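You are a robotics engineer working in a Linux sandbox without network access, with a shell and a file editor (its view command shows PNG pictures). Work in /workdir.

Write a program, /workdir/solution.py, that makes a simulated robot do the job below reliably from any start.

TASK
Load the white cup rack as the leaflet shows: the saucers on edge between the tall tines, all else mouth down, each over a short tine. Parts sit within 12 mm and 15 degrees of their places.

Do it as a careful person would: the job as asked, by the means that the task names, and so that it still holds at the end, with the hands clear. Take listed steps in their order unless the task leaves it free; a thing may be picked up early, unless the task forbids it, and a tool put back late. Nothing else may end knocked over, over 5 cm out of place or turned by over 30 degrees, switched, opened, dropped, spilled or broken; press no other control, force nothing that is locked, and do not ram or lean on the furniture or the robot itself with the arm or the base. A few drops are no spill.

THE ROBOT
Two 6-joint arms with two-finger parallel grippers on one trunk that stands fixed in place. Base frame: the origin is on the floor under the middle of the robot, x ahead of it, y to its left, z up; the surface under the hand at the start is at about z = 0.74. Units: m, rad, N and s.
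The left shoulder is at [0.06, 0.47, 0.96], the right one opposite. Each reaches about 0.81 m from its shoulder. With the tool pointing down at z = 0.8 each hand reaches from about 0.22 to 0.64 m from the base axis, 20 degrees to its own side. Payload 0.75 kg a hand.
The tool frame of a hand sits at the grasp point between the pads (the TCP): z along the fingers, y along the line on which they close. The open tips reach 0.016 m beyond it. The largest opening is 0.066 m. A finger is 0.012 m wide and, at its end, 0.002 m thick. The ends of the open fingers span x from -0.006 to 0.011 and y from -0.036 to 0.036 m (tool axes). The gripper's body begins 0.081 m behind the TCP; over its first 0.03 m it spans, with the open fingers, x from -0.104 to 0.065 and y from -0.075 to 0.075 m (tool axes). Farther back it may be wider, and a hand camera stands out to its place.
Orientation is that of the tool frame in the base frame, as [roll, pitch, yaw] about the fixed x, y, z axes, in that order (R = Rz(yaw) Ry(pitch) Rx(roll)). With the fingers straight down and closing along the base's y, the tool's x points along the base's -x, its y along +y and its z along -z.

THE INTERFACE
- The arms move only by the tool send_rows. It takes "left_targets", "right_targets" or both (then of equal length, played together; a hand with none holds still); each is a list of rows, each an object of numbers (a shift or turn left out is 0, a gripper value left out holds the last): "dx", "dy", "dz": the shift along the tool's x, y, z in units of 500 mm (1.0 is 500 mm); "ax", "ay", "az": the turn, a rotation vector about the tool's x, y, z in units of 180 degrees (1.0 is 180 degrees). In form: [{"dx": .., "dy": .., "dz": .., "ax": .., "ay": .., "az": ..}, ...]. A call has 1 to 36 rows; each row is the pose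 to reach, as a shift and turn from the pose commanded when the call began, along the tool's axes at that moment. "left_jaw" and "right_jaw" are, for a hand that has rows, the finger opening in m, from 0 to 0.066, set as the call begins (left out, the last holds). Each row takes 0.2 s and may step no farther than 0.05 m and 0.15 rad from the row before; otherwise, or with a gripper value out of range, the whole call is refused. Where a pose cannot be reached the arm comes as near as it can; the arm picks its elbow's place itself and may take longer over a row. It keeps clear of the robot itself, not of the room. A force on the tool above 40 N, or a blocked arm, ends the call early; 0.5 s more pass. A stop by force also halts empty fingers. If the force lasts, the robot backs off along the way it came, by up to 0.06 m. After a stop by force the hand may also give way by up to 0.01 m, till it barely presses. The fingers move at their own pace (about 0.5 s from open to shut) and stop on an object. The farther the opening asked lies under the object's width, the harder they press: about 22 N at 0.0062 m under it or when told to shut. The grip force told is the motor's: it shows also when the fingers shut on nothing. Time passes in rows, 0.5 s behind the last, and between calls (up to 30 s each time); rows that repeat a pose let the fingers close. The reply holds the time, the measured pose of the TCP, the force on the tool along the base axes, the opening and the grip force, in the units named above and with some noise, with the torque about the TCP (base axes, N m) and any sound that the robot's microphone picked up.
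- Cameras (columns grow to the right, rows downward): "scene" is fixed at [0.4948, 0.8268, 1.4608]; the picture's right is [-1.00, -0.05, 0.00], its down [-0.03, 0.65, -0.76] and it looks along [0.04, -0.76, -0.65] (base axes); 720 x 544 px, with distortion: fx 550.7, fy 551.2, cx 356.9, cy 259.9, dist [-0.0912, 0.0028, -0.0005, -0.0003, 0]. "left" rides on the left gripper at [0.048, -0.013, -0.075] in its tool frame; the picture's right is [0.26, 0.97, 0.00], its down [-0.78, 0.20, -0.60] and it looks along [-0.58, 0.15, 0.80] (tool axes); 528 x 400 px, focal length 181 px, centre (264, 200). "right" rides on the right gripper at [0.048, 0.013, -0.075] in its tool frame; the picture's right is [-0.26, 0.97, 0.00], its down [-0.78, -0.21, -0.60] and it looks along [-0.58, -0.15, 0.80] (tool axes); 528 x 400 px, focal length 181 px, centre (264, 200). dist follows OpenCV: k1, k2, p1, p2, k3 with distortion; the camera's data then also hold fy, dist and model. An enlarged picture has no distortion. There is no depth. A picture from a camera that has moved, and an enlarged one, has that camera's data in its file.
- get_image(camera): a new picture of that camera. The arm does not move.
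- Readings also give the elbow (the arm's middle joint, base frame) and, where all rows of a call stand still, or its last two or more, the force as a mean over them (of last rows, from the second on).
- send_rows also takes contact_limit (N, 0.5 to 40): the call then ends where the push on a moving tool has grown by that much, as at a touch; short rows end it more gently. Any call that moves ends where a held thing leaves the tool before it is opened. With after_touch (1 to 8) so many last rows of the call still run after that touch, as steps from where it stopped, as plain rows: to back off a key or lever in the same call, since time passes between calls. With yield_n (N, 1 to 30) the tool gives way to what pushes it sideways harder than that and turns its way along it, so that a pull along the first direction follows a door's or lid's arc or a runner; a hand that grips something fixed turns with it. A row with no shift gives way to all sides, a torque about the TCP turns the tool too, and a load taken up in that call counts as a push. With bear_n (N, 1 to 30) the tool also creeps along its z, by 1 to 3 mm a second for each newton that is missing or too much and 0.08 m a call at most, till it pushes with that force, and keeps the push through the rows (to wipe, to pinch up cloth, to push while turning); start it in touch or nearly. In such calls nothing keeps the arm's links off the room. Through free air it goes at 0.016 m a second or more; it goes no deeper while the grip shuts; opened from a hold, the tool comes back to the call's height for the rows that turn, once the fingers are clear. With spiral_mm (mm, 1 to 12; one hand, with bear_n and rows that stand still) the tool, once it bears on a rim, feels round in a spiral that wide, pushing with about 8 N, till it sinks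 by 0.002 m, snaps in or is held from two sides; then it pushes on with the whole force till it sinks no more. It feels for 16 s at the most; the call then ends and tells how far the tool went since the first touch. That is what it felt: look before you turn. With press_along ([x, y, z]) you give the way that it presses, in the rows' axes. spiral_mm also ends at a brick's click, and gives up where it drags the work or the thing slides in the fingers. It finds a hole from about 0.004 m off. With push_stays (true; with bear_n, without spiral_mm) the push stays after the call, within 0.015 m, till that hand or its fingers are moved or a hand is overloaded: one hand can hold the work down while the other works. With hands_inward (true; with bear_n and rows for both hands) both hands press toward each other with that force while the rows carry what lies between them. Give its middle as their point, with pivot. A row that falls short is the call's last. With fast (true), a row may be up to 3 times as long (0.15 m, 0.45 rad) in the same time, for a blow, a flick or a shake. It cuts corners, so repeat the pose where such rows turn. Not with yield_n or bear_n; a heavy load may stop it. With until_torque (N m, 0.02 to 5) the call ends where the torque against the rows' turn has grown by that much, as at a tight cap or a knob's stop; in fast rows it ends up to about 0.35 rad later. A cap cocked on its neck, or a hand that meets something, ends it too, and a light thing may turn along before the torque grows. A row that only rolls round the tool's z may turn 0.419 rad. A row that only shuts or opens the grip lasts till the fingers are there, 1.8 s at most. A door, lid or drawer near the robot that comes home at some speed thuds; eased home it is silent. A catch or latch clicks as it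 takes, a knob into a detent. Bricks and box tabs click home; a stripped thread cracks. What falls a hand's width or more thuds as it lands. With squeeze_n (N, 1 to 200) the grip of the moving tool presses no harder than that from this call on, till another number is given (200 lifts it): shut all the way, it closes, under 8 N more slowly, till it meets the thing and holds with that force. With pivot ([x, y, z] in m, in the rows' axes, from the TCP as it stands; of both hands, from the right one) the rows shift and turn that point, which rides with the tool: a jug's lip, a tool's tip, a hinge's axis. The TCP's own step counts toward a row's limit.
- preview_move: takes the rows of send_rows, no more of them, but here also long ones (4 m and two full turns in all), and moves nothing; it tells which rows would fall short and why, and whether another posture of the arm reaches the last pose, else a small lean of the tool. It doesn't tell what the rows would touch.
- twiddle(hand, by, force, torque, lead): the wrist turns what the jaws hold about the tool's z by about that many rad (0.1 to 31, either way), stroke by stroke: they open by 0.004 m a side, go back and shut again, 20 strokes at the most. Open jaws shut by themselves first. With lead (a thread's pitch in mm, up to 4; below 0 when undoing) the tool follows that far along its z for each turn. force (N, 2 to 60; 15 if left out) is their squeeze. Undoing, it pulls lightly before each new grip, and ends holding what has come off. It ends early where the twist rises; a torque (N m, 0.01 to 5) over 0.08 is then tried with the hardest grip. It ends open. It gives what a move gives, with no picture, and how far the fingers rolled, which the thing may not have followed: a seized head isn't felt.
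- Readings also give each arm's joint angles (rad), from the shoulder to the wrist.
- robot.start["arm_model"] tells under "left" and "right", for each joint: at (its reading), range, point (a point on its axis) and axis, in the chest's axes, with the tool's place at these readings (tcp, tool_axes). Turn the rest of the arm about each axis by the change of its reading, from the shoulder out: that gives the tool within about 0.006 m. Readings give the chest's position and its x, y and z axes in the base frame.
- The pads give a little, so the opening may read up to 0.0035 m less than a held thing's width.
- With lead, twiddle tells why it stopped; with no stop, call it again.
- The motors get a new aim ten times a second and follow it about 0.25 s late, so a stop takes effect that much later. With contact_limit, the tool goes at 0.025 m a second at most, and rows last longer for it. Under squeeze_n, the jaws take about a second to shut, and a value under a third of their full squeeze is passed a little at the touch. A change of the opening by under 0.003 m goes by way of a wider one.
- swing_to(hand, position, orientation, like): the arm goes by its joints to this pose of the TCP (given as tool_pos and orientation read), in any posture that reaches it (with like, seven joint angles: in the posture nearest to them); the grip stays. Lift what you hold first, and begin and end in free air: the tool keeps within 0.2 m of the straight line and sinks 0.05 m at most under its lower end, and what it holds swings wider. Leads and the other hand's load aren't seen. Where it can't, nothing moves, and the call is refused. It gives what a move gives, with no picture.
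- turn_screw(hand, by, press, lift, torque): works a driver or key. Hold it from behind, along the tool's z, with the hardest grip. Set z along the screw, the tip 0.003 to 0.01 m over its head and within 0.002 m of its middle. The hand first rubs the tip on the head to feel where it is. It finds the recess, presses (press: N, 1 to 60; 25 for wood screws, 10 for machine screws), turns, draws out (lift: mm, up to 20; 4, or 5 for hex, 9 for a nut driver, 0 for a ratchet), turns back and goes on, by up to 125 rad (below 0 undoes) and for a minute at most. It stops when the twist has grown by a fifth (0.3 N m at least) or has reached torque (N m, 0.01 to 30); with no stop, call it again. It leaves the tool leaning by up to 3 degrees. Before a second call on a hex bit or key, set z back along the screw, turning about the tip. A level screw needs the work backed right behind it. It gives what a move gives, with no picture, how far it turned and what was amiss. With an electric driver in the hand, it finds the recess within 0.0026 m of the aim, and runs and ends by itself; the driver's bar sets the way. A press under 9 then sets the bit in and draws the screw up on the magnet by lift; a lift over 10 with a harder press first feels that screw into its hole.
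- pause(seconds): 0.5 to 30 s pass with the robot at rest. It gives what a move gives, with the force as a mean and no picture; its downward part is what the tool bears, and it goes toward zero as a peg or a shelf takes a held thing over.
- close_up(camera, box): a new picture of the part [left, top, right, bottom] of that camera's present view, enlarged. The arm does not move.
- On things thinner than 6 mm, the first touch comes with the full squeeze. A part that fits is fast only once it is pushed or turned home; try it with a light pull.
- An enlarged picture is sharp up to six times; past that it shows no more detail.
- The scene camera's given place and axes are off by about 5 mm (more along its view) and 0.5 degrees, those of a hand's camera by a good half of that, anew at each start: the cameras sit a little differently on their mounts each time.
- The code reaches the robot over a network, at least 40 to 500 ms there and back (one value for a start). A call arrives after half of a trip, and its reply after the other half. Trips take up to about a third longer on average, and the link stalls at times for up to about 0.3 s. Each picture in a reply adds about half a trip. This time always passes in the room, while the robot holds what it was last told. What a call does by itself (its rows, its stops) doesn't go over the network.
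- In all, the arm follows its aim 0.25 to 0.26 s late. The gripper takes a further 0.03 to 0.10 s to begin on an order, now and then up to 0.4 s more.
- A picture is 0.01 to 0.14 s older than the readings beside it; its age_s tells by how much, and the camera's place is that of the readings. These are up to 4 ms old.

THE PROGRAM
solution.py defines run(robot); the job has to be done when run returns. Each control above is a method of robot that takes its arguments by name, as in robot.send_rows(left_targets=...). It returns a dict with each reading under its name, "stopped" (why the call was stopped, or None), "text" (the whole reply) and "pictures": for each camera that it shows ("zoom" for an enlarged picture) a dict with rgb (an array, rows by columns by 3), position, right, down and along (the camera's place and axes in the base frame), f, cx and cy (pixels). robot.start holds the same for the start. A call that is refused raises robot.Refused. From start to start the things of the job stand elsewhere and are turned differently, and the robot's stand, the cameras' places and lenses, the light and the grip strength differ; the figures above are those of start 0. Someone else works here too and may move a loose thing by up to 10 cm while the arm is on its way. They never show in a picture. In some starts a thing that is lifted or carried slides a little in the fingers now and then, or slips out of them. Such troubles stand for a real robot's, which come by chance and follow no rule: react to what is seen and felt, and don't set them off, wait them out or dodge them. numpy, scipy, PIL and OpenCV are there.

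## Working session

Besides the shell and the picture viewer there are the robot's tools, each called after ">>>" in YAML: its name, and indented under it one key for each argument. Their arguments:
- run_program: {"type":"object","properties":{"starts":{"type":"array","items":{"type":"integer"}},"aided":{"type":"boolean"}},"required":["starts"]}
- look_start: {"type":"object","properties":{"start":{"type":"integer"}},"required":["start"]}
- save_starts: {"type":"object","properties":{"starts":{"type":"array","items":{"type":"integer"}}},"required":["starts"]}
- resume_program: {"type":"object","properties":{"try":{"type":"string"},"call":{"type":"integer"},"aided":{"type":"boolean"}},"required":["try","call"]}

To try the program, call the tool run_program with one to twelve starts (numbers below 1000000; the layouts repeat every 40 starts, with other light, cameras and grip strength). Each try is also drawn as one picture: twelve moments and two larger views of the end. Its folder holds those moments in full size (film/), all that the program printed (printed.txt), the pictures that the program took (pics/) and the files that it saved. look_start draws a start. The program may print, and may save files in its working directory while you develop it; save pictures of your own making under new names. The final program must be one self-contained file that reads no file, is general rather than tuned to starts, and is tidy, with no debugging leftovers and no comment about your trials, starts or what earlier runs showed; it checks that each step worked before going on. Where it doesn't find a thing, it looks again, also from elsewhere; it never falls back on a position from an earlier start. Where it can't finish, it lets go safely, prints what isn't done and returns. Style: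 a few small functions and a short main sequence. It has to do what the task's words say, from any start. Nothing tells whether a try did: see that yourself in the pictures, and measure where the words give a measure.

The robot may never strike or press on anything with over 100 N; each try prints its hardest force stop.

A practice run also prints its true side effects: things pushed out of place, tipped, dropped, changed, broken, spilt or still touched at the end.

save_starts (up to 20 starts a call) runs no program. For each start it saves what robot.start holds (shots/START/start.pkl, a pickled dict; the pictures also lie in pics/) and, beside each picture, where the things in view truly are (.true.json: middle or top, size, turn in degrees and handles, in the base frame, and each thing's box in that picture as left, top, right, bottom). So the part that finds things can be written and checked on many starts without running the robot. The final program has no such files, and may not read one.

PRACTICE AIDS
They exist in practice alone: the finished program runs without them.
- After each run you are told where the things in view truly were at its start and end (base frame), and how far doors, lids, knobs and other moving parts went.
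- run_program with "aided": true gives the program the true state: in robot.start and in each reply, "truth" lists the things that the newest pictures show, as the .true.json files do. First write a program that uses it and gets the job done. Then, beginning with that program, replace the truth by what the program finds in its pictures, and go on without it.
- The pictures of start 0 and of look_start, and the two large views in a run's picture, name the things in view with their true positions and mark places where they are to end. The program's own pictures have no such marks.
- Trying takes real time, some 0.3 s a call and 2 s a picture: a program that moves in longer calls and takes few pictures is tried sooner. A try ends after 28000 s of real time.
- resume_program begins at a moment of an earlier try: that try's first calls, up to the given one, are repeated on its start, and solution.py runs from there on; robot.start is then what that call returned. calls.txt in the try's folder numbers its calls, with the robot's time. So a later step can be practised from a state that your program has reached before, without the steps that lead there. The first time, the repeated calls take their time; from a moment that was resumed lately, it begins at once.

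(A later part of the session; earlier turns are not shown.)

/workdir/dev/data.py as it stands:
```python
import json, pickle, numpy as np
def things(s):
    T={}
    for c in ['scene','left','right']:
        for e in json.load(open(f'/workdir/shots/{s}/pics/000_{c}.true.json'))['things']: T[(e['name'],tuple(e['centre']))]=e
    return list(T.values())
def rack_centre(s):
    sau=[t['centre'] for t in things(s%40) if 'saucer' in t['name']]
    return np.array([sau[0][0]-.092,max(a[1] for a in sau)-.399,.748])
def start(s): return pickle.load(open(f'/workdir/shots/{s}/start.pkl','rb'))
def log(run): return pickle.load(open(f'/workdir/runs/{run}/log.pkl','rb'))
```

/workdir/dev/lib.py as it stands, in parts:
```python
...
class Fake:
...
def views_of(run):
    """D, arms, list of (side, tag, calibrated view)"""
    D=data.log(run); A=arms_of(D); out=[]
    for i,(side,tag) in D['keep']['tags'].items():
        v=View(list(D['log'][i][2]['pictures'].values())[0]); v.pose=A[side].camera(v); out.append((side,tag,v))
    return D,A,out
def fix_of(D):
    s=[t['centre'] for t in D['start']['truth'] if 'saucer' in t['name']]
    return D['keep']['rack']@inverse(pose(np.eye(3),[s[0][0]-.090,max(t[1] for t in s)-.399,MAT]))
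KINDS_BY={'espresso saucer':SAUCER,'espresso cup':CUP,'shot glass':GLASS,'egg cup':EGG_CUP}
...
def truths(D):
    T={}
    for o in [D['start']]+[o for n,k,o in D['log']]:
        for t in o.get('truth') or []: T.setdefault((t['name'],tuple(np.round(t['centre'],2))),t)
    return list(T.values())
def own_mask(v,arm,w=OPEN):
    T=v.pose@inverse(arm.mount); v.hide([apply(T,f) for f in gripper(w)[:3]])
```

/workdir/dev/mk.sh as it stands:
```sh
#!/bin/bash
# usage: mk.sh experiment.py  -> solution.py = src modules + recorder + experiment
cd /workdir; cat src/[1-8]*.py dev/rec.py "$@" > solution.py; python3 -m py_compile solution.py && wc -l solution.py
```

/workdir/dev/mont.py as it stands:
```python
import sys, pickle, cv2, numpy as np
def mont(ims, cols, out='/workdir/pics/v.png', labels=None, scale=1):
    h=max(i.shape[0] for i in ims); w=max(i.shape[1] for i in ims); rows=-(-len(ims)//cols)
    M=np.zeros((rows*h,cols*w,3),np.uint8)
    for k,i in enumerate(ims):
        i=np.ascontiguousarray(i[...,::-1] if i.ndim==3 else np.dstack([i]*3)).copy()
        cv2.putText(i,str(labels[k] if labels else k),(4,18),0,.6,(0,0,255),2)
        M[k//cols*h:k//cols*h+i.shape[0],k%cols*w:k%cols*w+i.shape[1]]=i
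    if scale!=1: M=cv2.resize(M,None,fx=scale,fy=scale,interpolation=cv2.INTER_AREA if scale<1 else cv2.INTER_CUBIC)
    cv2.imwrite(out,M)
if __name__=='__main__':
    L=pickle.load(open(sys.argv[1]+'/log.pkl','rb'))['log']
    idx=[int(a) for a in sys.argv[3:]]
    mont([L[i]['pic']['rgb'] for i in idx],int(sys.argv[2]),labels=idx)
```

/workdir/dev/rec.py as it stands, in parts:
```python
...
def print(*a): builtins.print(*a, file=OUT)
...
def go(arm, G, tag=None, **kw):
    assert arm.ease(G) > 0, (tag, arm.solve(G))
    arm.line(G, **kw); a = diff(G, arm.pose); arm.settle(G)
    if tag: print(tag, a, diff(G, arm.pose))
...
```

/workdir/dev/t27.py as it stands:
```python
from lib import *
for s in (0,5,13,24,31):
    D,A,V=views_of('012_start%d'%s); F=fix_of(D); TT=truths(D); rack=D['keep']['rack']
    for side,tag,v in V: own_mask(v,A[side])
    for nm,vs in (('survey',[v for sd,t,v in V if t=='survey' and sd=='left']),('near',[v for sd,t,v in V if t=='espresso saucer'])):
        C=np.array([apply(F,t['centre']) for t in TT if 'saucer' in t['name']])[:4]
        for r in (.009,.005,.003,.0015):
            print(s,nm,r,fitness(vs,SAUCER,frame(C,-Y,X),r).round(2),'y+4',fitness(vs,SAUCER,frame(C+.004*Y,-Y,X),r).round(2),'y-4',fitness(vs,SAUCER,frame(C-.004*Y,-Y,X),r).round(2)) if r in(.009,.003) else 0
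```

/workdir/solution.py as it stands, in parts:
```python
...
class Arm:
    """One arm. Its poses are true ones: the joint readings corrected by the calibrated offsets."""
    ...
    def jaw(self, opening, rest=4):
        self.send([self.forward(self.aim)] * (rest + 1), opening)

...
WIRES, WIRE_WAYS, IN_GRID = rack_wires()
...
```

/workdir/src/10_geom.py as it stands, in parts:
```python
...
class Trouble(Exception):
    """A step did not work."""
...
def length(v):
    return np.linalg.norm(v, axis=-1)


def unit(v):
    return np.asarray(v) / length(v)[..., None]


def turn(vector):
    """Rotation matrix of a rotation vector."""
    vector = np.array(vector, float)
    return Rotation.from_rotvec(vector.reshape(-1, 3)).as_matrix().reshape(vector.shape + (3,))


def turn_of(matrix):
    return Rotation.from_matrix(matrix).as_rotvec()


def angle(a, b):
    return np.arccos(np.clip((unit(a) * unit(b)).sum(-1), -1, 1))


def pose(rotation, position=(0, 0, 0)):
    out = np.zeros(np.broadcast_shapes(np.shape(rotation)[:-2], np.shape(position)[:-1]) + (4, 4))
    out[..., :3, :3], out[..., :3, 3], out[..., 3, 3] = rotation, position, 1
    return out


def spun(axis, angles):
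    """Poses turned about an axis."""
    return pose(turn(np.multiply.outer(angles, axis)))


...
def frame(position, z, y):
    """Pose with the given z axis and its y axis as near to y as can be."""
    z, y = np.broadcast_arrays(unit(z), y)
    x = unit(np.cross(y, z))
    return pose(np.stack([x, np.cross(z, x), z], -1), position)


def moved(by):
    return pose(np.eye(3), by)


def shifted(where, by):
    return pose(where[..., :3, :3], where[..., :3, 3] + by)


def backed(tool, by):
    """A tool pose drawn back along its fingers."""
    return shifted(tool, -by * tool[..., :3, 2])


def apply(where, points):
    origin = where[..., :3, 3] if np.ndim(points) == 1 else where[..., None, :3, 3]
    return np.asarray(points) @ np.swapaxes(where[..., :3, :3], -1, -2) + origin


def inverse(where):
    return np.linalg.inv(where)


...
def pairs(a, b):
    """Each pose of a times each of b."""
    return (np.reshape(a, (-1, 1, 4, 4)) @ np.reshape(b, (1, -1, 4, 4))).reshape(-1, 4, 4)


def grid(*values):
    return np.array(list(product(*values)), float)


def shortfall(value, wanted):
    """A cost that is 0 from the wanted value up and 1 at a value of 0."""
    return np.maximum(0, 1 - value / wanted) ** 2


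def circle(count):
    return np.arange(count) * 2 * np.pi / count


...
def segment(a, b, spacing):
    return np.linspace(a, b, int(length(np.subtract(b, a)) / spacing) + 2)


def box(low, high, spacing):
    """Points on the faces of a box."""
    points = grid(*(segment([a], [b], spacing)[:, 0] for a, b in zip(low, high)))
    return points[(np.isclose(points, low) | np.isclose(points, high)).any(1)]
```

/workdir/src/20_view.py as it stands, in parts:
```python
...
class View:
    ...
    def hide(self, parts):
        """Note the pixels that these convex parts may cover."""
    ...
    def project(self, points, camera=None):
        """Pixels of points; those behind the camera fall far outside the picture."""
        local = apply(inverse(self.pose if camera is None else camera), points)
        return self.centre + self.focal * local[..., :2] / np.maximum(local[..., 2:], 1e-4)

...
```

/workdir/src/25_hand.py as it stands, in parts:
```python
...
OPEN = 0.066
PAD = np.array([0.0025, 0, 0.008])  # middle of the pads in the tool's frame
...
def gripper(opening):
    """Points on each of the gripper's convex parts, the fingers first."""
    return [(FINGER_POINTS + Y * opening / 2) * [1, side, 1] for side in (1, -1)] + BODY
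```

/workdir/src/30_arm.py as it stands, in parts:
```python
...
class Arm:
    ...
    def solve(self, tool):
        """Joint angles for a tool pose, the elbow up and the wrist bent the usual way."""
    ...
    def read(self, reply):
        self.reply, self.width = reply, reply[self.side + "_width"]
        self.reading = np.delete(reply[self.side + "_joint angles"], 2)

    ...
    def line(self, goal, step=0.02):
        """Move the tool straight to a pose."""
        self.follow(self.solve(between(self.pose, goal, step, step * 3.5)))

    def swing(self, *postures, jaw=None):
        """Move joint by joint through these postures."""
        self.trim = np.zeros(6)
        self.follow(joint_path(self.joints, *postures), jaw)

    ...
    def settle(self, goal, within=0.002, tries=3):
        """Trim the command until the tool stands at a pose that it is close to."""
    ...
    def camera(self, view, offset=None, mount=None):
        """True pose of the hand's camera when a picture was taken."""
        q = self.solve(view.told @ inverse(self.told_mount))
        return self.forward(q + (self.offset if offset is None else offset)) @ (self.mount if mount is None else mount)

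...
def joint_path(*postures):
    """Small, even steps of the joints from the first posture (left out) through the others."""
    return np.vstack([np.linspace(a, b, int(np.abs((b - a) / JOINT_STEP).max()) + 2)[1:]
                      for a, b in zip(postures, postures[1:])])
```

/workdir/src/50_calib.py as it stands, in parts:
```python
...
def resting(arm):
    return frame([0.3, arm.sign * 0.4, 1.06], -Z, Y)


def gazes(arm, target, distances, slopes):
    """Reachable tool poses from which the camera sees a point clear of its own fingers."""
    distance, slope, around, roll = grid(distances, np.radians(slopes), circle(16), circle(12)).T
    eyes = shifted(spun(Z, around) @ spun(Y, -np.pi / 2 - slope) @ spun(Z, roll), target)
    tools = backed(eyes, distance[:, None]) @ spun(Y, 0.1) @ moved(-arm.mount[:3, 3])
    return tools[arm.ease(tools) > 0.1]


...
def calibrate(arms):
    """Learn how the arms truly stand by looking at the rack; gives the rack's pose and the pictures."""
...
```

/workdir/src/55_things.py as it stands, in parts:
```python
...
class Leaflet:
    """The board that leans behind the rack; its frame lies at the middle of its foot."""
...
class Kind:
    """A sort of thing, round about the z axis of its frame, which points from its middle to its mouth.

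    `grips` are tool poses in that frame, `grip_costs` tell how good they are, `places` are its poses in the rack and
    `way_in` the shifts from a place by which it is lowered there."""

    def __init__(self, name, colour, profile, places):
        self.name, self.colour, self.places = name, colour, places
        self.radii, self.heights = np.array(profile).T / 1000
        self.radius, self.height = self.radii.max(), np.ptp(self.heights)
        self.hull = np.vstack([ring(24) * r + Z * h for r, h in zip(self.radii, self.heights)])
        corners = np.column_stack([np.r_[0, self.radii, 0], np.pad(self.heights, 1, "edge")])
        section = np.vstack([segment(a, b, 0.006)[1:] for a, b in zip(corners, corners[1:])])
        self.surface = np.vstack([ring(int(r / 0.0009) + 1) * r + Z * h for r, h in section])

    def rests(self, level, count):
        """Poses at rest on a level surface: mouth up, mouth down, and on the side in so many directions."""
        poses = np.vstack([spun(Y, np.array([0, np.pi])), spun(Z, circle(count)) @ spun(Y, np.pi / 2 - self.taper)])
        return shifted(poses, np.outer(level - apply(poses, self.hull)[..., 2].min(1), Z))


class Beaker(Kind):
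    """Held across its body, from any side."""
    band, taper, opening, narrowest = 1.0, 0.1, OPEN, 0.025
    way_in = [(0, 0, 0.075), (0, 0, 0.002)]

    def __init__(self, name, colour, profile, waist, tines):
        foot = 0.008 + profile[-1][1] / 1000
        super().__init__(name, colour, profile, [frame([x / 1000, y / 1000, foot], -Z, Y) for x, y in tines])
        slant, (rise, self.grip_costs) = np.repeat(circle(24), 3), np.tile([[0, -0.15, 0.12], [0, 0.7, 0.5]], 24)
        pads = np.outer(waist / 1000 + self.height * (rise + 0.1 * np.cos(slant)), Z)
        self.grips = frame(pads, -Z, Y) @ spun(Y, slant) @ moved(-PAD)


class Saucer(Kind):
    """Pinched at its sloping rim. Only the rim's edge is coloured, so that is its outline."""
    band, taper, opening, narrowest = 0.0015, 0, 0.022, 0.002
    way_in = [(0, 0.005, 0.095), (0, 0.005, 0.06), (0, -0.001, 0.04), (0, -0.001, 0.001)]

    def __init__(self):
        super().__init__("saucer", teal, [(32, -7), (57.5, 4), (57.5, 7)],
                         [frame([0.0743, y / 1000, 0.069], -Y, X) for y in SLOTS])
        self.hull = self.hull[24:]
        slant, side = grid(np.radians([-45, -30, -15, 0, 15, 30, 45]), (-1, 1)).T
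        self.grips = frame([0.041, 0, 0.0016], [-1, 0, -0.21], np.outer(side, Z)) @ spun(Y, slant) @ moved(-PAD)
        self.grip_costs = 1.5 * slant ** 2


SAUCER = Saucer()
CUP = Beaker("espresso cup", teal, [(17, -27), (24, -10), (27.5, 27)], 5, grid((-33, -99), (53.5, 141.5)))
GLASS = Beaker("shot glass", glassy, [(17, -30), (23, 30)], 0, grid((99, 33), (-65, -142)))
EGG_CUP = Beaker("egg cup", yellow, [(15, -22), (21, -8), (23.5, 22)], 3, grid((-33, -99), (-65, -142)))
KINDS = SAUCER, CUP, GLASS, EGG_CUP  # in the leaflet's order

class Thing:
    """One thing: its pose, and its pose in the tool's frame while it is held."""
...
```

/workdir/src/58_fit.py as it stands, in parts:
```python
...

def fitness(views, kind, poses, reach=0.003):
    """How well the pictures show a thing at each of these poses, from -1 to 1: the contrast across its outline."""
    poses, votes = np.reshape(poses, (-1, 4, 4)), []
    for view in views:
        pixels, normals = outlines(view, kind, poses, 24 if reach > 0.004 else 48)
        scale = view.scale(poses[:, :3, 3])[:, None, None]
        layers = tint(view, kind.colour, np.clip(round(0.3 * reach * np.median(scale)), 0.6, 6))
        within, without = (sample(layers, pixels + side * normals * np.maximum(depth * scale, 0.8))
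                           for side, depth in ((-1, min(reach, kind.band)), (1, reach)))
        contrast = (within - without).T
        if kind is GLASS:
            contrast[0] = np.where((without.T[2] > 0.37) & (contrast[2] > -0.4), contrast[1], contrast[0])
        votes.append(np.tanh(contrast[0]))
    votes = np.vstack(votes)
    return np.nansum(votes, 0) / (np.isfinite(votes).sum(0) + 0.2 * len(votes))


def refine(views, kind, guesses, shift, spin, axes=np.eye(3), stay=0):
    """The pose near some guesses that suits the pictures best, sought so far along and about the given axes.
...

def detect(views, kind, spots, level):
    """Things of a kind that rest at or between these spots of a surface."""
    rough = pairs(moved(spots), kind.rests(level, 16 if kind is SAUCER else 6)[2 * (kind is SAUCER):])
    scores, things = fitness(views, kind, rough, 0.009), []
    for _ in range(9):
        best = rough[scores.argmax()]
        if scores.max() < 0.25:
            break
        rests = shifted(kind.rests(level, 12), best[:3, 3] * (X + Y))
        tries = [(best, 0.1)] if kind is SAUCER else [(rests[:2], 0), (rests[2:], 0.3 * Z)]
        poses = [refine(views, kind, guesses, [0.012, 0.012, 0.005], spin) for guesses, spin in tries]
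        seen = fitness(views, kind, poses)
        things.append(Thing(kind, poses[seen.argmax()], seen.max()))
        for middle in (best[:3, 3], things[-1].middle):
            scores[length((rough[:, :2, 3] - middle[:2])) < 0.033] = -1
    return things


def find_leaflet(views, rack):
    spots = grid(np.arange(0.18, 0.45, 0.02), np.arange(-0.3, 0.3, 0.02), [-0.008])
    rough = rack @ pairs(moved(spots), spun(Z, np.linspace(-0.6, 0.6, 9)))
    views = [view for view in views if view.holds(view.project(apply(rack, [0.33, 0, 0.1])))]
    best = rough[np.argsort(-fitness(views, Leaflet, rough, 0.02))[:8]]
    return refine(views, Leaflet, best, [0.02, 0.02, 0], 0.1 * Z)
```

```bash
cd /workdir; export OMP_NUM_THREADS=1 OPENBLAS_NUM_THREADS=1
python3 - <<'E'
p='/workdir/src/58_fit.py'; s=open(p).read()
s=s.replace('''        votes.append(np.tanh(contrast[0]))
''','''        if kind is SAUCER:
            contrast[0] = np.where(near_side(view, poses, normals).T, 2 * contrast[0], np.nan)
        votes.append(np.tanh(contrast[0]))
''')
s=s.replace('''def fitness(''','''def near_side(view, poses, normals):
    """Which bits of a disc's outline belong to the half of its edge that faces the camera."""
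    middle, axis = poses[:, :3, 3], poses[:, :3, 2]
    toward = np.cross(axis, np.cross(view.pose[:3, 3] - middle, axis))
    return (normals * (view.project(middle + 0.1 * toward) - view.project(middle))[:, None]).sum(2) > 0


def fitness(''')
open(p,'w').write(s)
E
cd dev; python3 t27.py
cat > t28.py <<'E'
from lib import *
import time
for s in (0,2,5,9,13,24,26,27,31,32,38):
    D,A,V=views_of('012_start%d'%s); F=fix_of(D); TT=truths(D); rack=D['keep']['rack']
    for side,tag,v in V: own_mask(v,A[side])
    for name in ('espresso saucer','espresso cup','egg cup'):
        vs=[v for sd,t,v in V if t==name]; kind=KINDS_BY[name]; t0=time.time()
        if len(vs)<2: continue
        c=min([apply(F,t['centre']) for t in TT if t['name']==name],key=lambda c:sum(length(v.project(c)-[264,200]) for v in vs))
        out=detect(vs,kind,c*[1,1,0]+grid(np.arange(-.075,.08,.01),np.arange(-.075,.08,.01),[0]),rack[2,3]-.003)
        print(s,name[-6:],round(time.time()-t0,1),' '.join('%.2f/e%d/%s'%(t.seen,1000*min(length(apply(F,g['centre'])-t.middle) for g in TT if g['name']==name),'%+.1f'%t.pose[1 if kind is SAUCER else 2,2]) for t in out))
E
python3 t28.py
```

```text
0 survey 0.009 [0.39 0.42 0.33 0.28] y+4 [0.12 0.36 0.4  0.38] y-4 [ 0.33  0.02 -0.12 -0.12]
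0 survey 0.003 [0.34 0.33 0.22 0.22] y+4 [-0.06  0.21  0.27  0.26] y-4 [ 0.19 -0.13 -0.24 -0.21]
0 near 0.009 [0.61 0.54 0.   0.  ] y+4 [0.47 0.54 0.   0.  ] y-4 [-0.15 -0.27  0.    0.  ]
0 near 0.003 [0.38 0.15 0.   0.  ] y+4 [-0.2   0.18  0.    0.  ] y-4 [-0.27 -0.24  0.    0.  ]
5 survey 0.009 [0.16 0.22 0.23 0.25] y+4 [-0.04  0.09  0.07  0.09] y-4 [0.24 0.13 0.06 0.08]
5 survey 0.003 [0.11 0.15 0.26 0.24] y+4 [-0.07  0.02 -0.01 -0.01] y-4 [ 0.18 -0.04 -0.12 -0.08]
5 near 0.009 [0.59 0.57 0.   0.  ] y+4 [ 0.1  -0.1  -0.09  0.  ] y-4 [0.39 0.42 0.   0.  ]
5 near 0.003 [ 0.46  0.49 -0.05  0.  ] y+4 [ 0.   -0.23 -0.03  0.  ] y-4 [-0.14 -0.17  0.    0.  ]
13 survey 0.009 [0.19 0.21 0.32 0.15] y+4 [ 0.11  0.2   0.2  -0.04] y-4 [ 0.07 -0.09  0.12  0.12]
13 survey 0.003 [0.19 0.23 0.31 0.19] y+4 [ 0.01  0.12  0.12 -0.13] y-4 [-0.03 -0.21 -0.19  0.03]
13 near 0.009 [0.59 0.47 0.   0.  ] y+4 [0.41 0.32 0.   0.  ] y-4 [-0.13  0.12  0.    0.  ]
13 near 0.003 [0.5  0.35 0.02 0.  ] y+4 [-0.12  0.22 -0.03  0.  ] y-4 [-0.3  0.   0.   0. ]
24 survey 0.009 [0.25 0.25 0.2  0.31] y+4 [0.01 0.16 0.19 0.25] y-4 [ 0.17 -0.02 -0.09  0.07]
24 survey 0.003 [0.19 0.25 0.19 0.27] y+4 [-0.07  0.07  0.08  0.12] y-4 [ 0.06 -0.15 -0.16 -0.23]
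24 near 0.009 [0.61 0.5  0.   0.  ] y+4 [0.22 0.35 0.01 0.  ] y-4 [ 0.12 -0.12  0.    0.  ]
24 near 0.003 [0.65 0.59 0.   0.  ] y+4 [-0.27 -0.16  0.01  0.  ] y-4 [-0.17 -0.35  0.    0.  ]
31 survey 0.009 [0.38 0.39 0.39 0.36] y+4 [0.23 0.31 0.35 0.16] y-4 [ 0.15 -0.03  0.    0.2 ]
31 survey 0.003 [0.38 0.37 0.33 0.32] y+4 [ 0.02  0.13  0.17 -0.16] y-4 [-0.12 -0.22 -0.22  0.07]
31 near 0.009 [0.48 0.48 0.11 0.  ] y+4 [0.49 0.34 0.11 0.  ] y-4 [-0.11  0.11  0.04  0.  ]
31 near 0.003 [0.3  0.29 0.07 0.  ] y+4 [0.34 0.08 0.21 0.  ] y-4 [-0.32 -0.01  0.03  0.  ]
0 saucer 0.9 0.65/e5/-1.0 0.32/e44/+1.0 0.30/e55/+1.0 0.66/e0/-1.0 0.25/e55/-0.8 0.25/e70/-0.9
0 so cup 0.5 0.69/e1/+1.0 0.63/e4/+1.0 0.69/e2/+1.0 0.51/e5/+1.0
2 saucer 0.6 0.64/e2/-1.0 0.30/e53/+0.9 0.66/e6/-1.0 0.32/e86/-0.9 0.29/e26/-0.9 0.41/e36/+1.0
2 so cup 0.6 0.78/e1/+1.0 0.71/e3/+1.0 0.44/e11/-1.0 0.27/e22/-1.0
5 saucer 0.4 0.49/e20/+1.0 0.27/e64/-0.9 0.25/e36/+1.0
5 so cup 0.5 0.75/e1/+1.0 0.67/e2/+1.0 0.54/e12/+0.1
5 gg cup 0.3 0.72/e1/+1.0 0.71/e2/+1.0
9 saucer 0.3 0.60/e3/-1.0 0.31/e41/+0.9 0.28/e37/+1.0
9 so cup 0.3 0.78/e1/+1.0
13 saucer 0.4 0.58/e2/-1.0 0.49/e8/-1.0 0.65/e3/-1.0
13 so cup 0.8 0.77/e1/+1.0 0.76/e3/+1.0 0.55/e3/+1.0 0.29/e18/+0.1 0.48/e9/-1.0
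13 gg cup 0.5 0.75/e2/+1.0 0.45/e14/+1.0 0.69/e8/+1.0
24 saucer 0.3 0.60/e2/-1.0 0.24/e36/-0.9
24 so cup 0.5 0.77/e1/+1.0 0.56/e0/+1.0 0.52/e12/-1.0
24 gg cup 0.2 0.75/e1/+1.0
26 saucer 0.5 0.70/e3/-1.0 0.62/e11/+1.0 0.28/e82/-0.4 0.34/e21/-1.0 0.25/e48/+0.9 0.19/e38/+0.0
26 so cup 0.5 0.77/e2/+1.0 0.51/e5/+1.0 0.51/e11/-1.0
26 gg cup 0.4 0.67/e3/+1.0 0.63/e2/+1.0
27 saucer 0.5 0.64/e2/-1.0 0.58/e3/-1.0 0.27/e54/-0.9
27 so cup 0.6 0.80/e2/+1.0 0.62/e4/+1.0 0.50/e3/+0.1
27 gg cup 0.3 0.81/e1/+1.0 0.47/e2/+1.0
31 saucer 0.3 0.62/e4/-1.0 0.29/e34/+0.9
31 so cup 0.4 0.79/e2/+1.0 0.55/e10/-1.0 0.77/e3/+1.0
31 gg cup 0.3 0.73/e2/+1.0 0.74/e3/+1.0
32 saucer 0.3 0.60/e3/-1.0 0.32/e32/-1.0 0.31/e38/+0.9
32 so cup 0.5 0.78/e0/+1.0 0.55/e2/+1.0 0.68/e2/+1.0 0.55/e10/-1.0
38 saucer 0.5 0.64/e2/-1.0 0.35/e32/+0.9 0.30/e35/-1.0
38 so cup 0.8 0.71/e2/+1.0 0.60/e1/+1.0 0.67/e4/+1.0 0.43/e10/-1.0 0.52/e9/-1.0
```

```bash
cd /workdir; export OMP_NUM_THREADS=1 OPENBLAS_NUM_THREADS=1
python3 - <<'E'
p='/workdir/src/55_things.py'; s=open(p).read()
a=s.index("    def rests(self"); b=s.index("class Beaker")
s=s[:a]+'''    def set_on(self, level, poses):
        return shifted(poses, np.outer(level - apply(poses, self.hull)[..., 2].min(1), Z))


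'''+s[b:]
s=s.replace('''    band, taper, opening, narrowest = 1.0, 0.1, OPEN, 0.025
''','''    band, step, opening, narrowest = 1.0, 0.01, OPEN, 0.025
    rests = [(spun(Y, [0]), 0, 0.05), (spun(Z, circle(12)) @ spun(Y, 1.47), 0.3 * Z, 0), (spun(Y, [np.pi]), 0, -0.03)]
''').replace('''    band, taper, opening, narrowest = 0.0015, 0, 0.022, 0.002
''','''    band, step, opening, narrowest = 0.0015, 0.005, 0.022, 0.002
    rests = [(spun(Z, [0, -0.2, 0.2]) @ spun(X, np.pi / 2), 0.07, 0)]
''').replace('''    `grips` are tool poses in that frame, `grip_costs` tell how good they are, `places` are its poses in the rack and
    `way_in` the shifts from a place by which it is lowered there."""''','''    `grips` are tool poses in that frame and `grip_costs` tell how poor they are. `places` are its poses in the rack,
    `way_in` the shifts from a place through which it is lowered there. `rests` are the ways in which it may stand or
    lie: poses, by how much these may be turned, and how likely that is."""''')
open(p,'w').write(s)
p='/workdir/src/58_fit.py'; s=open(p).read()
s=s.replace('''def fitness(views, kind, poses, reach=0.003):
    """How well the pictures show a thing at each of these poses, from -1 to 1: the contrast across its outline."""''','''def fitness(views, kind, poses, reach=0.003, unseen=0):
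    """How well the pictures show a thing at each of these poses, from -1 to 1: the contrast across its outline.

    The more of the outline is hidden, the nearer this comes to `unseen`."""''')
s=s.replace("    return np.nansum(votes, 0) / (np.isfinite","    return (np.nansum(votes, 0) + 0.2 * len(votes) * unseen) / (np.isfinite")
a=s.index("def detect("); b=s.index("def find_leaflet")
s=s[:a]+'''def at_rest(views, kind, spot, level):
    """The thing that stands or lies at a spot, in the way that suits the pictures best."""
    poses = [refine(views, kind, moved(spot * (X + Y)) @ kind.set_on(level, guesses), [0.012, 0.012, 0.005], spin)
             for guesses, spin, _ in kind.rests]
    seen = fitness(views, kind, poses)
    best = np.argmax(seen + [likely for _, _, likely in kind.rests])
    return Thing(kind, poses[best], seen[best])


def detect(views, kind, spots, level):
    """Things of a kind that rest at or between these spots of a surface."""
    rough = pairs(moved(spots * (X + Y)), kind.set_on(level, np.vstack([each[:6:2] for each, _, _ in kind.rests[:2]])))
    scores = np.hstack([fitness(views, kind, part, 0.009) for part in np.array_split(rough, len(rough) // 3000 + 1)])
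    things = []
    while scores.max() > 0.3 and len(things) < 9:
        spot = rough[scores.argmax(), :3, 3]
        things.append(at_rest(views, kind, spot, level))
        for middle in (spot, things[-1].middle):
            scores[length(rough[:, :2, 3] - middle[:2]) < 0.033] = -1
    return [thing for thing in things if thing.seen > 0.4]


'''+s[b:]
open(p,'w').write(s)
E
cat > src/60_cell.py <<'E'

# ---------------------------------------------------------------- the room, and moving and looking in it

ROOMY = 0.035  # more room than this is of no use
WALL = -0.63  # the wall on the right, in the rack's frame
RAISE = np.array([0, -0.14, 0, 0, 0, 0])  # lifts the hand at the shoulder
PEGS = np.vstack([segment([x, y, -0.06], [x, y, 0.021], 0.004) for x in (-0.0235, 0.0235) for y in (-0.012, 0.012)]
                 + [box([x - 0.007, -0.035, -0.06], [x + 0.007, 0.035, -0.047], 0.006) for x in (-0.042, 0.042)])


class Cell:
    """What is known about the arms, the rack and the things."""

    def __init__(self, arms):
        self.arms, self.things = arms, []
        self.rack, views = calibrate(arms)
        self.level = self.rack[2, 3] - 0.003  # between the mat and the bare table
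        self.leaflet = find_leaflet(views, self.rack)
        self.fixed = np.vstack([apply(self.rack, RACK), apply(self.leaflet, Leaflet.surface)])

    def other(self, arm):
        return self.arms[arm is self.arms[0]]

    def nearer(self, point):
        return min(self.arms, key=lambda arm: length(point - arm.shoulder))

    def loose(self, kind):
        return [thing for thing in self.things if thing.kind is kind and not thing.loaded]

    def room(self, *without):
        """A function that tells how far sets of points keep from everything but these arms and things."""
        things = [apply(thing.pose, thing.kind.surface) for thing in self.things if thing not in without]
        arms = [arm.points(arm.joints, arm.width, arm.load) for arm in self.arms if arm not in without]
        tree = cKDTree(np.vstack([self.fixed] + things + arms), balanced_tree=False)
        return lambda points: np.min([tree.query(points, distance_upper_bound=ROOMY)[0].clip(0, ROOMY),
                                      points[..., 2] - self.level, points[..., 1] - self.rack[1, 3] - WALL], (0, -1))

    def travel(self, arm, tool, jaw=None):
        """Move to a pose by the joints, on the way that keeps clearest of everything."""
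        room, start, goal, ways = self.room(arm), arm.joints, arm.solve(tool), []
        tucked = [np.r_[q[0], -0.1, 1.3, q[3:]] for q in (start, goal)]
        for via in [[start + a * RAISE, goal + b * RAISE] for a, b in sorted(product(range(3), range(3)), key=sum)] + [
                [start + RAISE, *tucked, goal + RAISE], [start + RAISE, arm.solve(resting(arm)), goal + RAISE]]:
            path = joint_path(start, *via, goal)
            free = room(arm.points(np.vstack([start, path]), max(arm.width, jaw or 0), arm.load)[:, ::3])
            if free.min() > min(free[0], free[-1], 0.012) - 0.003:
                ways.append((shortfall(free[1:-1], ROOMY).sum() + 0.01 * len(path), path))
                if free[2:-2].min(initial=1) > ROOMY - 0.005:
                    break
        if not ways:
            raise Trouble(f"the {arm.side} arm has no free way")
        arm.swing(*min(ways, key=lambda way: way[0])[1], jaw=jaw)

    def rest(self, arm):
        self.travel(arm, resting(arm), None if arm.load else OPEN)

    def look(self, arm, point, radius):
        """An enlarged picture of what lies round a point; what the other hand may cover is marked."""
        view, other = arm.look(point + radius * np.vstack([np.eye(3), -np.eye(3)])), self.other(arm)
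        view.hide([apply(other.pose, part) for part in gripper(other.width)])
        return view

    def gaze(self, arm, point, distance, cost):
        """Bring a camera to where it sees a point; `cost` judges the directions from the point to the camera."""
        tools = gazes(arm, point, distance * np.array([1, 1.2, 1.5]), (15, 30, 45, 60, 75, 88))
        postures, eyes = arm.solve(tools), apply(tools, arm.mount[:3, 3]) - point
        costs = cost(unit(eyes)) + 2 * length(eyes) / distance + 0.2 * np.abs(postures - arm.joints).sum(1)
        room = self.room(arm)
        for best in np.argsort(costs)[:300]:
            if room(arm.points(postures[best], OPEN)[::3]) > 0.03:
                return self.travel(arm, tools[best], OPEN)
        raise Trouble(f"the {arm.side} camera finds no place to look from")

    def scan(self, spots, radius, kinds):
        """Look at spots from two sides each and bring the list of loose things there up to date."""
        views, used = [], set()
        for spot in spots:
            arm = self.nearer(spot)
            for each in used - {arm}:
                self.rest(each)
            self.gaze(arm, spot, 0.15 + radius, lambda way: 3 * np.abs(angle(way, Z) - 0.35))
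            views.append(self.look(arm, spot, radius))
            first, used = views[-1].pose[:3, 3] - spot, {arm}
            self.gaze(arm, spot, 0.15 + radius, lambda way: 4 * np.abs(angle(way, first) - 0.6) + 2 * angle(way, Z))
            views.append(self.look(arm, spot, radius))
        for kind in kinds:
            area = grid(*(np.arange(each.min() - radius, each.max() + radius, kind.step) for each in spots.T[:2]), [0])
            area = area[length(area[:, None, :2] - spots[:, :2]).min(1) < radius]
            for thing in self.loose(kind):
                if fitness(views, kind, thing.pose, 0.006, unseen=1) < 0.3:
                    self.things.remove(thing)
            for thing in detect(views, kind, area, self.level):
                self.note(thing)
        return views

    def note(self, thing):
        """Add a thing that was seen, unless it is a picture on the leaflet or a worse sight of a known one."""
        ahead, aside, _ = apply(inverse(self.leaflet), thing.middle)
        same = [other for other in self.things if length(other.middle - thing.middle) < 0.032]
        if (ahead < 0 or abs(aside) > 0.21) and all(thing.seen > min(t.seen, 0.55) and not t.loaded for t in same):
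            self.things = [other for other in self.things if other not in same] + [thing]

    def note_stand(self):
        """The stand's pegs are round each saucer."""
        self.fixed = np.vstack([self.fixed] + [thing.middle + PEGS for thing in self.loose(SAUCER)])
E
cat > src/70_plan.py <<'E'

# ---------------------------------------------------------------- choosing grips

ABOVE = 0.08  # from how high a hand comes down on a thing
AWAY = 0.075  # from how far a hand comes to the other's load
SPINS = spun(Z, circle(24))
ATTITUDES = pairs(pairs(spun(Z, circle(12)), spun(Y, np.radians([90, 110, 135, 160]))), spun(Z, circle(12)))


def rank(cell, arm, kind, where, grips, costs, rise, without):
    """Rank the ways to stand with one of these grips at a thing's pose, coming from above.

    Gives the best few as their costs, their tool poses and the grips' indices."""
    tools = pairs(where @ SPINS, grips)
    ease = arm.ease(tools, shifted(tools, rise * Z))
    costs = (np.tile(costs, len(SPINS)) + 2 * shortfall(ease, 0.2) + angle(tools[:, :3, 2], -Z) ** 2
             + 8 * tools[:, 2, 1] ** 2 * (kind is not SAUCER) + 0.1 * np.abs(arm.solve(tools)[:, 5]))
    order = np.array([i for i in np.argsort(costs) if ease[i] > 0.02 and costs[i] < 6], int)
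    room, found = cell.room(*without), []
    for batch in np.array_split(order, len(order) // 40 + 1):
        if not len(batch) or len(found) > 8 and costs[batch[0]] > sorted(found)[0][0] + 0.3:
            break
        points = arm.points(arm.solve(tools[batch]), opening_for(kind, without))
        free = np.min([room(points + height * Z) for height in (0, 0.02)], 0)
        found += [(costs[i] + 6 * shortfall(f, 0.014), i) for i, f in zip(batch, free) if f > 0.002]
    return [(cost, tools[i], i % len(grips)) for cost, i in sorted(found)]


def opening_for(kind, without):
    """How wide the fingers open: fully to take a thing, and just enough to let it go."""
    return kind.opening if any(isinstance(each, Thing) for each in without) else kind.release


def rank_puts(cell, arm, kind, place, grips, costs):
    return rank(cell, arm, kind, place, grips, costs, kind.way_in[0][2], cell.arms)


def room_between(kind, held, grips):
    """How far a hand that comes to each of these grips keeps from one that holds the thing at another."""
    fingers = np.vstack(gripper(kind.opening) + gripper(kind.release - 0.01)[:2])
    tree = cKDTree(apply(held, fingers), balanced_tree=False)
    return tree.query(apply(grips, fingers[::2]), distance_upper_bound=0.015)[0].min(1).clip(0, 0.015)


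def best_partner(kind, held, choices):
    """Of (cost, index) choices among a kind's grips, those that go best with a grip, each turned round the thing."""
    grips = pairs(SPINS[::2], kind.grips[[index for _, index in choices]])
    free = room_between(kind, held, grips)
    costs = np.tile([cost for cost, _ in choices], len(SPINS) // 2) + 6 * shortfall(free, 0.012)
    return [(costs[i], grips[i]) for i in np.argsort(costs) if free[i] > 0.005]


def next_grips(cell, holder, place):
    """The grips with which the other hand should take a thing on its way to a place; none if it can be put there."""
    thing, taker = holder.load, cell.other(holder)
    kind, held = thing.kind, inverse(thing.grip)
    direct = rank_puts(cell, holder, kind, place, held[None], [0])
    last = {arm: list({index: (cost, index) for cost, _, index in
                       rank_puts(cell, arm, kind, place, kind.grips, kind.grip_costs)[::-1]}.values())
            for arm in cell.arms}
    last = {arm: sorted(choices)[:6] for arm, choices in last.items() if choices}
    if direct and direct[0][0] < min([choices[0][0] for choices in last.values()], default=9) + 2:
        return []
    options = best_partner(kind, held, last[taker]) if taker in last else []
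    for final in [kind.grips[choices[0][1]] for choices in last.values()]:
        plain = [(2 + kind.grip_costs[index], index) for index in kind.plain_grips]
        onward = [(cost + each[0][0], index) for cost, index in plain
                  for each in [best_partner(kind, final, [(min(c[0][0] for c in last.values()), index)])] if each]
        options += best_partner(kind, held, onward) if onward else []
    if not options and not direct:
        raise Trouble(f"there is no way to bring the {kind.name} to its place")
    options.sort(key=lambda option: option[0])
    return [(cost, grip) for cost, grip in options[:6] if cost < options[0][0] + 1]


def meeting(cell, holder, options):
    """Where two hands best meet, low over the rack: the holder's pose and the taker's grip."""
    thing, taker = holder.load, cell.other(holder)
    spots = apply(cell.rack, grid((-0.08, -0.02, 0.04), (-0.12, -0.06, 0, 0.06, 0.12), (0.15, 0.19, 0.24)))
    tools = pairs(moved(spots), ATTITUDES)
    ease = holder.ease(tools, backed(tools, AWAY))
    tools, ease = tools[ease > 0.1], ease[ease > 0.1]
    costs = (2 * shortfall(ease, 0.35) + 0.2 * np.abs(holder.solve(tools) - holder.joints).sum(1)
             + 8 * length(tools[:, :3, 3] - apply(cell.rack, [-0.03, 0, 0.05])))
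    takes = pairs(tools @ thing.grip, [grip for _, grip in options])
    ease = taker.ease(takes, backed(takes, AWAY))
    costs = (np.add.outer(costs, [cost for cost, _ in options]).ravel() + 2 * shortfall(ease, 0.35)
             + 0.1 * np.abs(taker.solve(takes)[:, 3:] - [0, 1, 0]).sum(1) + 99 * (ease < 0.1))
    room = cell.room(*cell.arms)
    for best in np.argsort(costs)[:min(1500, (costs < 99).sum())]:
        tool, take = tools[best // len(options)], takes[best]
        if all(room(arm.points(arm.solve(np.array([each, backed(each, AWAY)])), OPEN, arm.load)[:, ::3]).min() > 0.025
               for arm, each in ((holder, tool), (taker, take))):
            return tool, options[best % len(options)][1]
    raise Trouble("the hands cannot meet")
E
cat > src/80_moves.py <<'E'

# ---------------------------------------------------------------- picking, handing over and putting

def approach(arm, tool, step=0.015):
    arm.line(tool, step)
    arm.settle(tool)


def holds(arm, kind):
    return kind.narrowest < arm.width < kind.release + 0.002


def close_on(arm, thing):
    """Shut the fingers on a thing, which they bring to their middle."""
    arm.jaw(0, 6)
    if not holds(arm, thing.kind):
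        raise Trouble(f"the {arm.side} hand did not get hold of the {thing.kind.name}")
    grip = inverse(arm.pose) @ thing.pose
    if thing.kind is not SAUCER:
        grip = frame(grip[:3, 3] * (X + Z), grip[:3, 2] * (X + Z), grip[:3, 1])
    else:
        grip[1, 3] += (thing.kind.grips[0, :3, 1] @ apply(inverse(grip), PAD) - thing.kind.grips[0, :3, 1]
                       @ apply(thing.kind.grips[0], PAD)) * np.sign(grip[:3, :3] @ thing.kind.grips[0, :3, 1])[1]
    arm.load, thing.grip = thing, grip


def check_grip(cell, holder):
    """See with both cameras how a thing sits in the fingers."""
    thing, tool = holder.load, holder.pose
    if not holds(holder, thing.kind):
        raise Trouble(f"the {thing.kind.name} has left the {holder.side} hand")
    guess = tool @ thing.grip
    views = [cell.look(arm, guess[:3, 3], thing.kind.radius + 0.03) for arm in cell.arms]
    thing.pose = refine(views, thing.kind, guess, [0.012, 0.003, 0.012], [0.05, 0.3, 0.05], tool[:3, :3], stay=0.03)
    thing.grip = inverse(tool) @ thing.pose
    return views


def pick(cell, thing):
    """Look closely at a thing and lift it."""
    kind, arm = thing.kind, cell.nearer(thing.middle)
    views = cell.scan(thing.middle[None], 0.1, [kind, *kind.neighbours])
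    thing = min(cell.loose(kind), key=lambda each: length(each.middle - thing.middle) - 0.1 * each.seen, default=None)
    if thing is None or fitness(views, kind, thing.pose) < 0.42:
        raise Trouble(f"the {kind.name} is not where it was")
    ways = rank(cell, arm, kind, thing.pose, kind.grips, kind.grip_costs, ABOVE, [arm, thing])
    if not ways:
        thing.seen -= 0.2
        raise Trouble(f"the {kind.name} cannot be reached")
    tool = ways[0][1]
    cell.travel(arm, shifted(tool, ABOVE * Z), OPEN)
    arm.settle(shifted(tool, ABOVE * Z), 0.003)
    views, before = views * (kind is SAUCER) + [cell.look(arm, thing.middle, kind.radius + 0.035)], thing.middle
    thing.pose = refine(views, kind, thing.pose, [0.008, 0.008, 0], 0.1 * Z, stay=0.03)
    if fitness(views[-1:], kind, thing.pose, unseen=0.5) < 0.35:
        raise Trouble(f"the {kind.name} has been moved")
    tool = shifted(tool, thing.middle - before)
    if kind.opening < OPEN:
        arm.jaw(kind.opening)
    approach(arm, shifted(tool, 0.045 * Z))
    approach(arm, tool, 0.012)
    close_on(arm, thing)
    cell.things.remove(thing)
    arm.line(shifted(tool, max(ABOVE, kind.way_in[0][2]) * Z), 0.015)
    return arm


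def hand_over(cell, holder, options):
    """Let the other hand take the thing with one of these grips."""
    thing, taker = holder.load, cell.other(holder)
    tool, grip = meeting(cell, holder, options)
    cell.rest(taker)
    cell.travel(holder, tool)
    cell.travel(taker, backed(holder.pose @ thing.grip @ grip, AWAY), OPEN)
    check_grip(cell, holder)
    take = thing.pose @ grip
    if taker.ease(take, backed(take, AWAY)) < 0 or room_between(thing.kind, inverse(thing.grip), grip[None]) < 0.003:
        raise Trouble(f"the {thing.kind.name} has slid in the fingers")
    if thing.kind.opening < OPEN:
        taker.jaw(thing.kind.opening)
    approach(taker, backed(take, 0.055))
    approach(taker, take, 0.012)
    close_on(taker, thing)
    holder.load = None
    holder.jaw(thing.kind.opening)
    holder.line(backed(holder.pose, AWAY), 0.015)
    cell.rest(holder)
    return taker


def put(cell, arm, place):
    """Lower the thing in a hand to a place, let go and see whether it is there."""
    thing, kind, watcher = arm.load, arm.load.kind, cell.other(arm)
    ways = rank_puts(cell, arm, kind, place, inverse(thing.grip)[None], [0])
    cell.travel(arm, shifted(ways[0][1], kind.way_in[0]))
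    arm.settle(shifted(ways[0][1], kind.way_in[0]), 0.003)
    fingers = arm.pose[:3, 2]
    cell.gaze(watcher, apply(arm.pose, thing.grip[:3, 3]) - 0.03 * Z, 0.25, lambda way: 3 * np.abs(angle(way, fingers) - 2))
    check_grip(cell, arm)
    ways = rank_puts(cell, arm, kind, place, inverse(thing.grip)[None], [0])
    tool = min((each for _, each, _ in ways), key=lambda each: length(turn_of(each[:3, :3] @ arm.pose[:3, :3].T)), default=None)
    if tool is None or length(turn_of(tool[:3, :3] @ arm.pose[:3, :3].T)) > 0.5:
        raise Trouble(f"the {kind.name} has slid in the fingers")
    for shift in kind.way_in:
        approach(arm, shifted(tool, shift), 0.012)
    arm.load, thing.pose = None, place
    cell.things.append(thing)
    arm.jaw(min(arm.width + 0.012, OPEN))
    arm.line(shifted(tool, ABOVE * Z), 0.015)
    arm.jaw(OPEN)
    views = [cell.look(each, thing.middle, kind.radius + 0.04) for each in cell.arms]
    thing.pose = refine(views, kind, place, [0.012, 0.012, 0.005], 0.15, stay=0.05)
    thing.loaded = (length(thing.middle - place[:3, 3]) < 0.009 and angle(thing.pose[:3, 2], place[:3, 2]) < 0.2
                    and fitness(views, kind, thing.pose, unseen=0.5) > 0.25)
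    cell.rest(watcher)
    if not thing.loaded:
        raise Trouble(f"the {kind.name} is not at its place")
E
cat > src/90_main.py <<'E'

# ---------------------------------------------------------------- the job

SEARCH = {SAUCER: [(0.09, 0.33)], CUP: [(-0.07, 0.33)],
          GLASS: [(-0.06, -0.4), (0.16, -0.42), (0.2, -0.2)], EGG_CUP: [(-0.08, -0.33)]}


def survey(cell, kind):
    spots = apply(cell.rack, np.column_stack([SEARCH[kind], [0.03] * len(SEARCH[kind])]))
    cell.scan(spots, 0.18, [kind, *kind.neighbours])


def recover(cell):
    """After a trouble: forget loads that are gone, and bring the hands back up."""
    for arm in cell.arms:
        arm.jaw(0 if arm.load else min(arm.width + 0.012, OPEN))
        if arm.load and not holds(arm, arm.load.kind):
            arm.load = None
    for arm in sorted(cell.arms, key=lambda arm: arm.load is not None):
        room = cell.room(arm)
        ways = [each for each in (shifted(arm.pose, 0.07 * Z), backed(arm.pose, 0.07)) if arm.ease(each) > -0.1]
        if ways and room(arm.points(arm.joints, arm.width, arm.load)) < 0.02:
            arm.line(max(ways, key=lambda each: room(arm.points(arm.solve(each), arm.width, arm.load))))
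        if not arm.load:
            cell.rest(arm)


def load(cell, kind, place):
    """Bring a thing of a kind to a place in the rack; tells whether that worked."""
    for attempt in range(6):
        try:
            if attempt:
                recover(cell)
            holder = next((arm for arm in cell.arms if arm.load), None)
            if not holder:
                if attempt or not cell.loose(kind):
                    survey(cell, kind)
                if not cell.loose(kind):
                    raise Trouble(f"no {kind.name} is to be seen")
                holder = pick(cell, min(cell.loose(kind), key=lambda thing: length(thing.middle - place[:3, 3]) - thing.seen))
            for _ in range(3):
                options = next_grips(cell, holder, place)
                if not options:
                    put(cell, holder, place)
                    return True
                holder = hand_over(cell, holder, options)
        except Trouble as trouble:
            print(trouble)
    return False


def run(robot):
    cell = Cell([Arm(robot, "left"), Arm(robot, "right")])
    for kind in KINDS:
        survey(cell, kind)
        if kind is SAUCER:
            cell.note_stand()
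        for place in cell.rack @ kind.places:
            if not load(cell, kind, place):
                print(f"not done: a {kind.name} is not in the rack")
        for arm in cell.arms:
            cell.rest(arm)
E
python3 - <<'E'
p='/workdir/src/55_things.py'; s=open(p).read()
s=s.replace('''        self.grips = frame(pads, -Z, Y) @ spun(Y, slant) @ moved(-PAD)
''','''        self.grips = frame(pads, -Z, Y) @ spun(Y, slant) @ moved(-PAD)
        self.plain_grips, self.release = [0, 2, 18, 19, 20, 54, 55, 56], 2 * self.radius + 0.004
''').replace('''        self.grip_costs = 1.5 * slant ** 2
''','''        self.grip_costs, self.plain_grips, self.release = 1.5 * slant ** 2, [6, 7], 0.016
''').replace('''KINDS = SAUCER''','''SAUCER.neighbours, CUP.neighbours, GLASS.neighbours, EGG_CUP.neighbours = [CUP], [], [EGG_CUP], []
KINDS = SAUCER''')
open(p,'w').write(s)
E
sed -i 's/\[1-8\]\*/[1-9]*/' dev/lib.py dev/mk.sh; cd dev; python3 -c "
from lib import *
print([len(k.surface) for k in KINDS],len(np.vstack(gripper(OPEN))),len(FOREARM_POINTS),len(RACK),len(WIRES),len(Leaflet.surface))"
```

```text
[748, 406, 333, 295] 1086 152 3256 1455 7976
```

```bash
cd /workdir/dev; export OMP_NUM_THREADS=1 OPENBLAS_NUM_THREADS=1
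cat > kin.py <<'E'
"""kinematic dry run of the planner: python3 kin.py starts..."""
import sys,time,traceback
exec(open('/workdir/dev/lib.py').read())
N=dict(rows=0,calls=0)
def send(self,poses,jaw=None):
    N['rows']+=len(poses); N['calls']+=1
    self.reading=self.aim.copy()
    if jaw is not None: self.width=jaw if jaw>0 else (.0045 if CUR[0] is SAUCER else 2*CUR[0].radius-.005)
Arm.send=send; Arm.lead=lambda self,q:q.copy(); Arm.settle=lambda *a,**k:None
Cell.look=lambda *a:type('V',(),dict(pose=a[1].pose@a[1].mount))
refine=lambda views,kind,g,*a,**k:g
fitness=lambda *a,**k:np.array([1.])
detect=lambda *a:[]
LEAF={0:(.25,-.0435,-12),2:(.273,0,14),5:(.266,-.025,3),9:(.269,.095,-2),13:(.279,.131,-20),24:(.277,.016,6),26:(.256,0,1),27:(.273,-.01,10),31:(.2615,.068,13),32:(.258,-.062,0),38:(.227,.071,5)}
CUR=[None]; TXT=[]
def phi(kind,g):
    z=g[:3,2]; return '%d/%d'%(np.degrees(angle(z,-Z)),1000*apply(g,PAD)[2]) if kind is not SAUCER else '%d'%np.degrees(angle(z*[1,1,0],-apply(g,PAD)*[1,1,0]))
def wrap(name,f):
    g=globals()[name]
    def h(*a,**k):
        r=g(*a,**k); f(r,*a); return r
    globals()[name]=h
def on_close(r,arm,thing): TXT.append('%s%s@%d'%(arm.side[0],phi(thing.kind,inverse(thing.grip)),np.degrees(angle(arm.pose[:3,2],-Z))))
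wrap('close_on',on_close)
LAST=[None]
def on_rank(r,cell,arm,kind,where,grips,costs,rise,without):
    if r: LAST[0]=(r[0][0],1000*cell.room(*without)(arm.points(arm.solve(r[0][1]),opening_for(kind,without))),np.degrees(angle(r[0][1][:3,2],-Z)))
    if r and any(isinstance(e,Thing) for e in without): TXT.append('(c%.1f f%d)'%LAST[0][:2])
wrap('rank',on_rank)
wrap('put',lambda r,*a:TXT.append('put(c%.1f f%d t%d)'%LAST[0]))
def dry(s,kinds=KINDS):
    global calibrate,find_leaflet
    rack=moved(data.rack_centre(s)+[.002,0,0]); st=data.start(s); rng=np.random.default_rng(s)
    calibrate=lambda arms:(rack,[]); l=LEAF.get(s,(.3,.05,0)); find_leaflet=lambda *a:rack@pose(turn(np.radians(l[2])*Z),[l[0],l[1],-.008])
    arms=[Arm(Fake(st),'left'),Arm(Fake(st),'right')]
    for a in arms: a.swing(a.solve(resting(a)))
    cell=Cell(arms)
    for t in data.things(s):
        k=KINDS_BY[t['name']]; c=np.array(t['centre'])
        R=turn(np.pi/2*X) if k is SAUCER else np.eye(3) if t['tilt']<30 else turn((rng.normal()*.3+(0 if c[0]-rack[0,3]>.2 else -1.57))*Z)@turn(1.47*Y)
        cell.things.append(Thing(k,pose(R,c),.6))
    cell.note_stand(); t0=time.process_time()
    for kind in KINDS:
        CUR[0]=kind
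        for place in cell.rack@kind.places:
            if not cell.loose(kind): continue
            TXT.clear(); t=time.process_time()
            if kind not in kinds:
                th=cell.loose(kind)[0]; th.pose=place; th.loaded=True; continue
            ok=load(cell,kind,place); print(s,kind.name[-5:],'ok' if ok else 'FAIL','%.0fs'%(time.process_time()-t),*TXT)
        for a in arms: cell.rest(a)
    print(s,'cpu %.0f'%(time.process_time()-t0),N); N.update(rows=0,calls=0)
if __name__=='__main__':
    for s in sys.argv[1:]: dry(int(s))
E
timeout 550 python3 kin.py 0 2>&1 | tail -40
```

```text
there is no way to bring the espresso cup to its place
there is no way to bring the espresso cup to its place
there is no way to bring the espresso cup to its place
0 o cup FAIL 2s (c0.0 f17) l0/10@0
there is no way to bring the espresso cup to its place
there is no way to bring the espresso cup to its place
there is no way to bring the espresso cup to its place
there is no way to bring the espresso cup to its place
there is no way to bring the espresso cup to its place
there is no way to bring the espresso cup to its place
0 o cup FAIL 4s
0 o cup ok 3s r90/-3@46 l180/0@90 put(c0.1 f14 t0)
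0 o cup ok 5s (c0.1 f18) l0/10@0 r90/4@35 l165/-8@79 put(c0.6 f9 t15)
there is no way to bring the shot glass to its place
there is no way to bring the shot glass to its place
there is no way to bring the shot glass to its place
there is no way to bring the shot glass to its place
there is no way to bring the shot glass to its place
there is no way to bring the shot glass to its place
0 glass FAIL 1s (c0.5 f14) r29/5@29
there is no way to bring the shot glass to its place
there is no way to bring the shot glass to its place
there is no way to bring the shot glass to its place
there is no way to bring the shot glass to its place
there is no way to bring the shot glass to its place
there is no way to bring the shot glass to its place
0 glass FAIL 3s
0 glass FAIL 17s l119/-2@47 r0/6@74 l120/-2@50 r0/5@75 l119/-3@49 r0/5@74 l120/-3@49 r0/6@74 l119/-3@49 r0/6@74 l119/-3@49 r0/5@74 l120/-3@49 r0/6@74 l119/-3@49 r0/6@74 l119/-3@49 r0/5@74
there is no way to bring the shot glass to its place
there is no way to bring the shot glass to its place
there is no way to bring the shot glass to its place
there is no way to bring the shot glass to its place
there is no way to bring the shot glass to its place
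there is no way to bring the shot glass to its place
0 glass FAIL 2s
0 g cup ok 2s l150/-5@80 put(c0.4 f18 t29)
0 g cup ok 3s (c0.0 f22) r0/7@0 l90/8@45 r165/-1@79 put(c0.2 f16 t15)
0 g cup ok 3s (c0.0 f22) r0/7@0 l165/-7@77 put(c0.6 f12 t15)
0 g cup ok 6s (c0.0 f24) r0/7@0 l90/3@45 r180/-7@69 put(c1.7 f6 t0)
0 cpu 53 {'rows': 5094, 'calls': 514}
```

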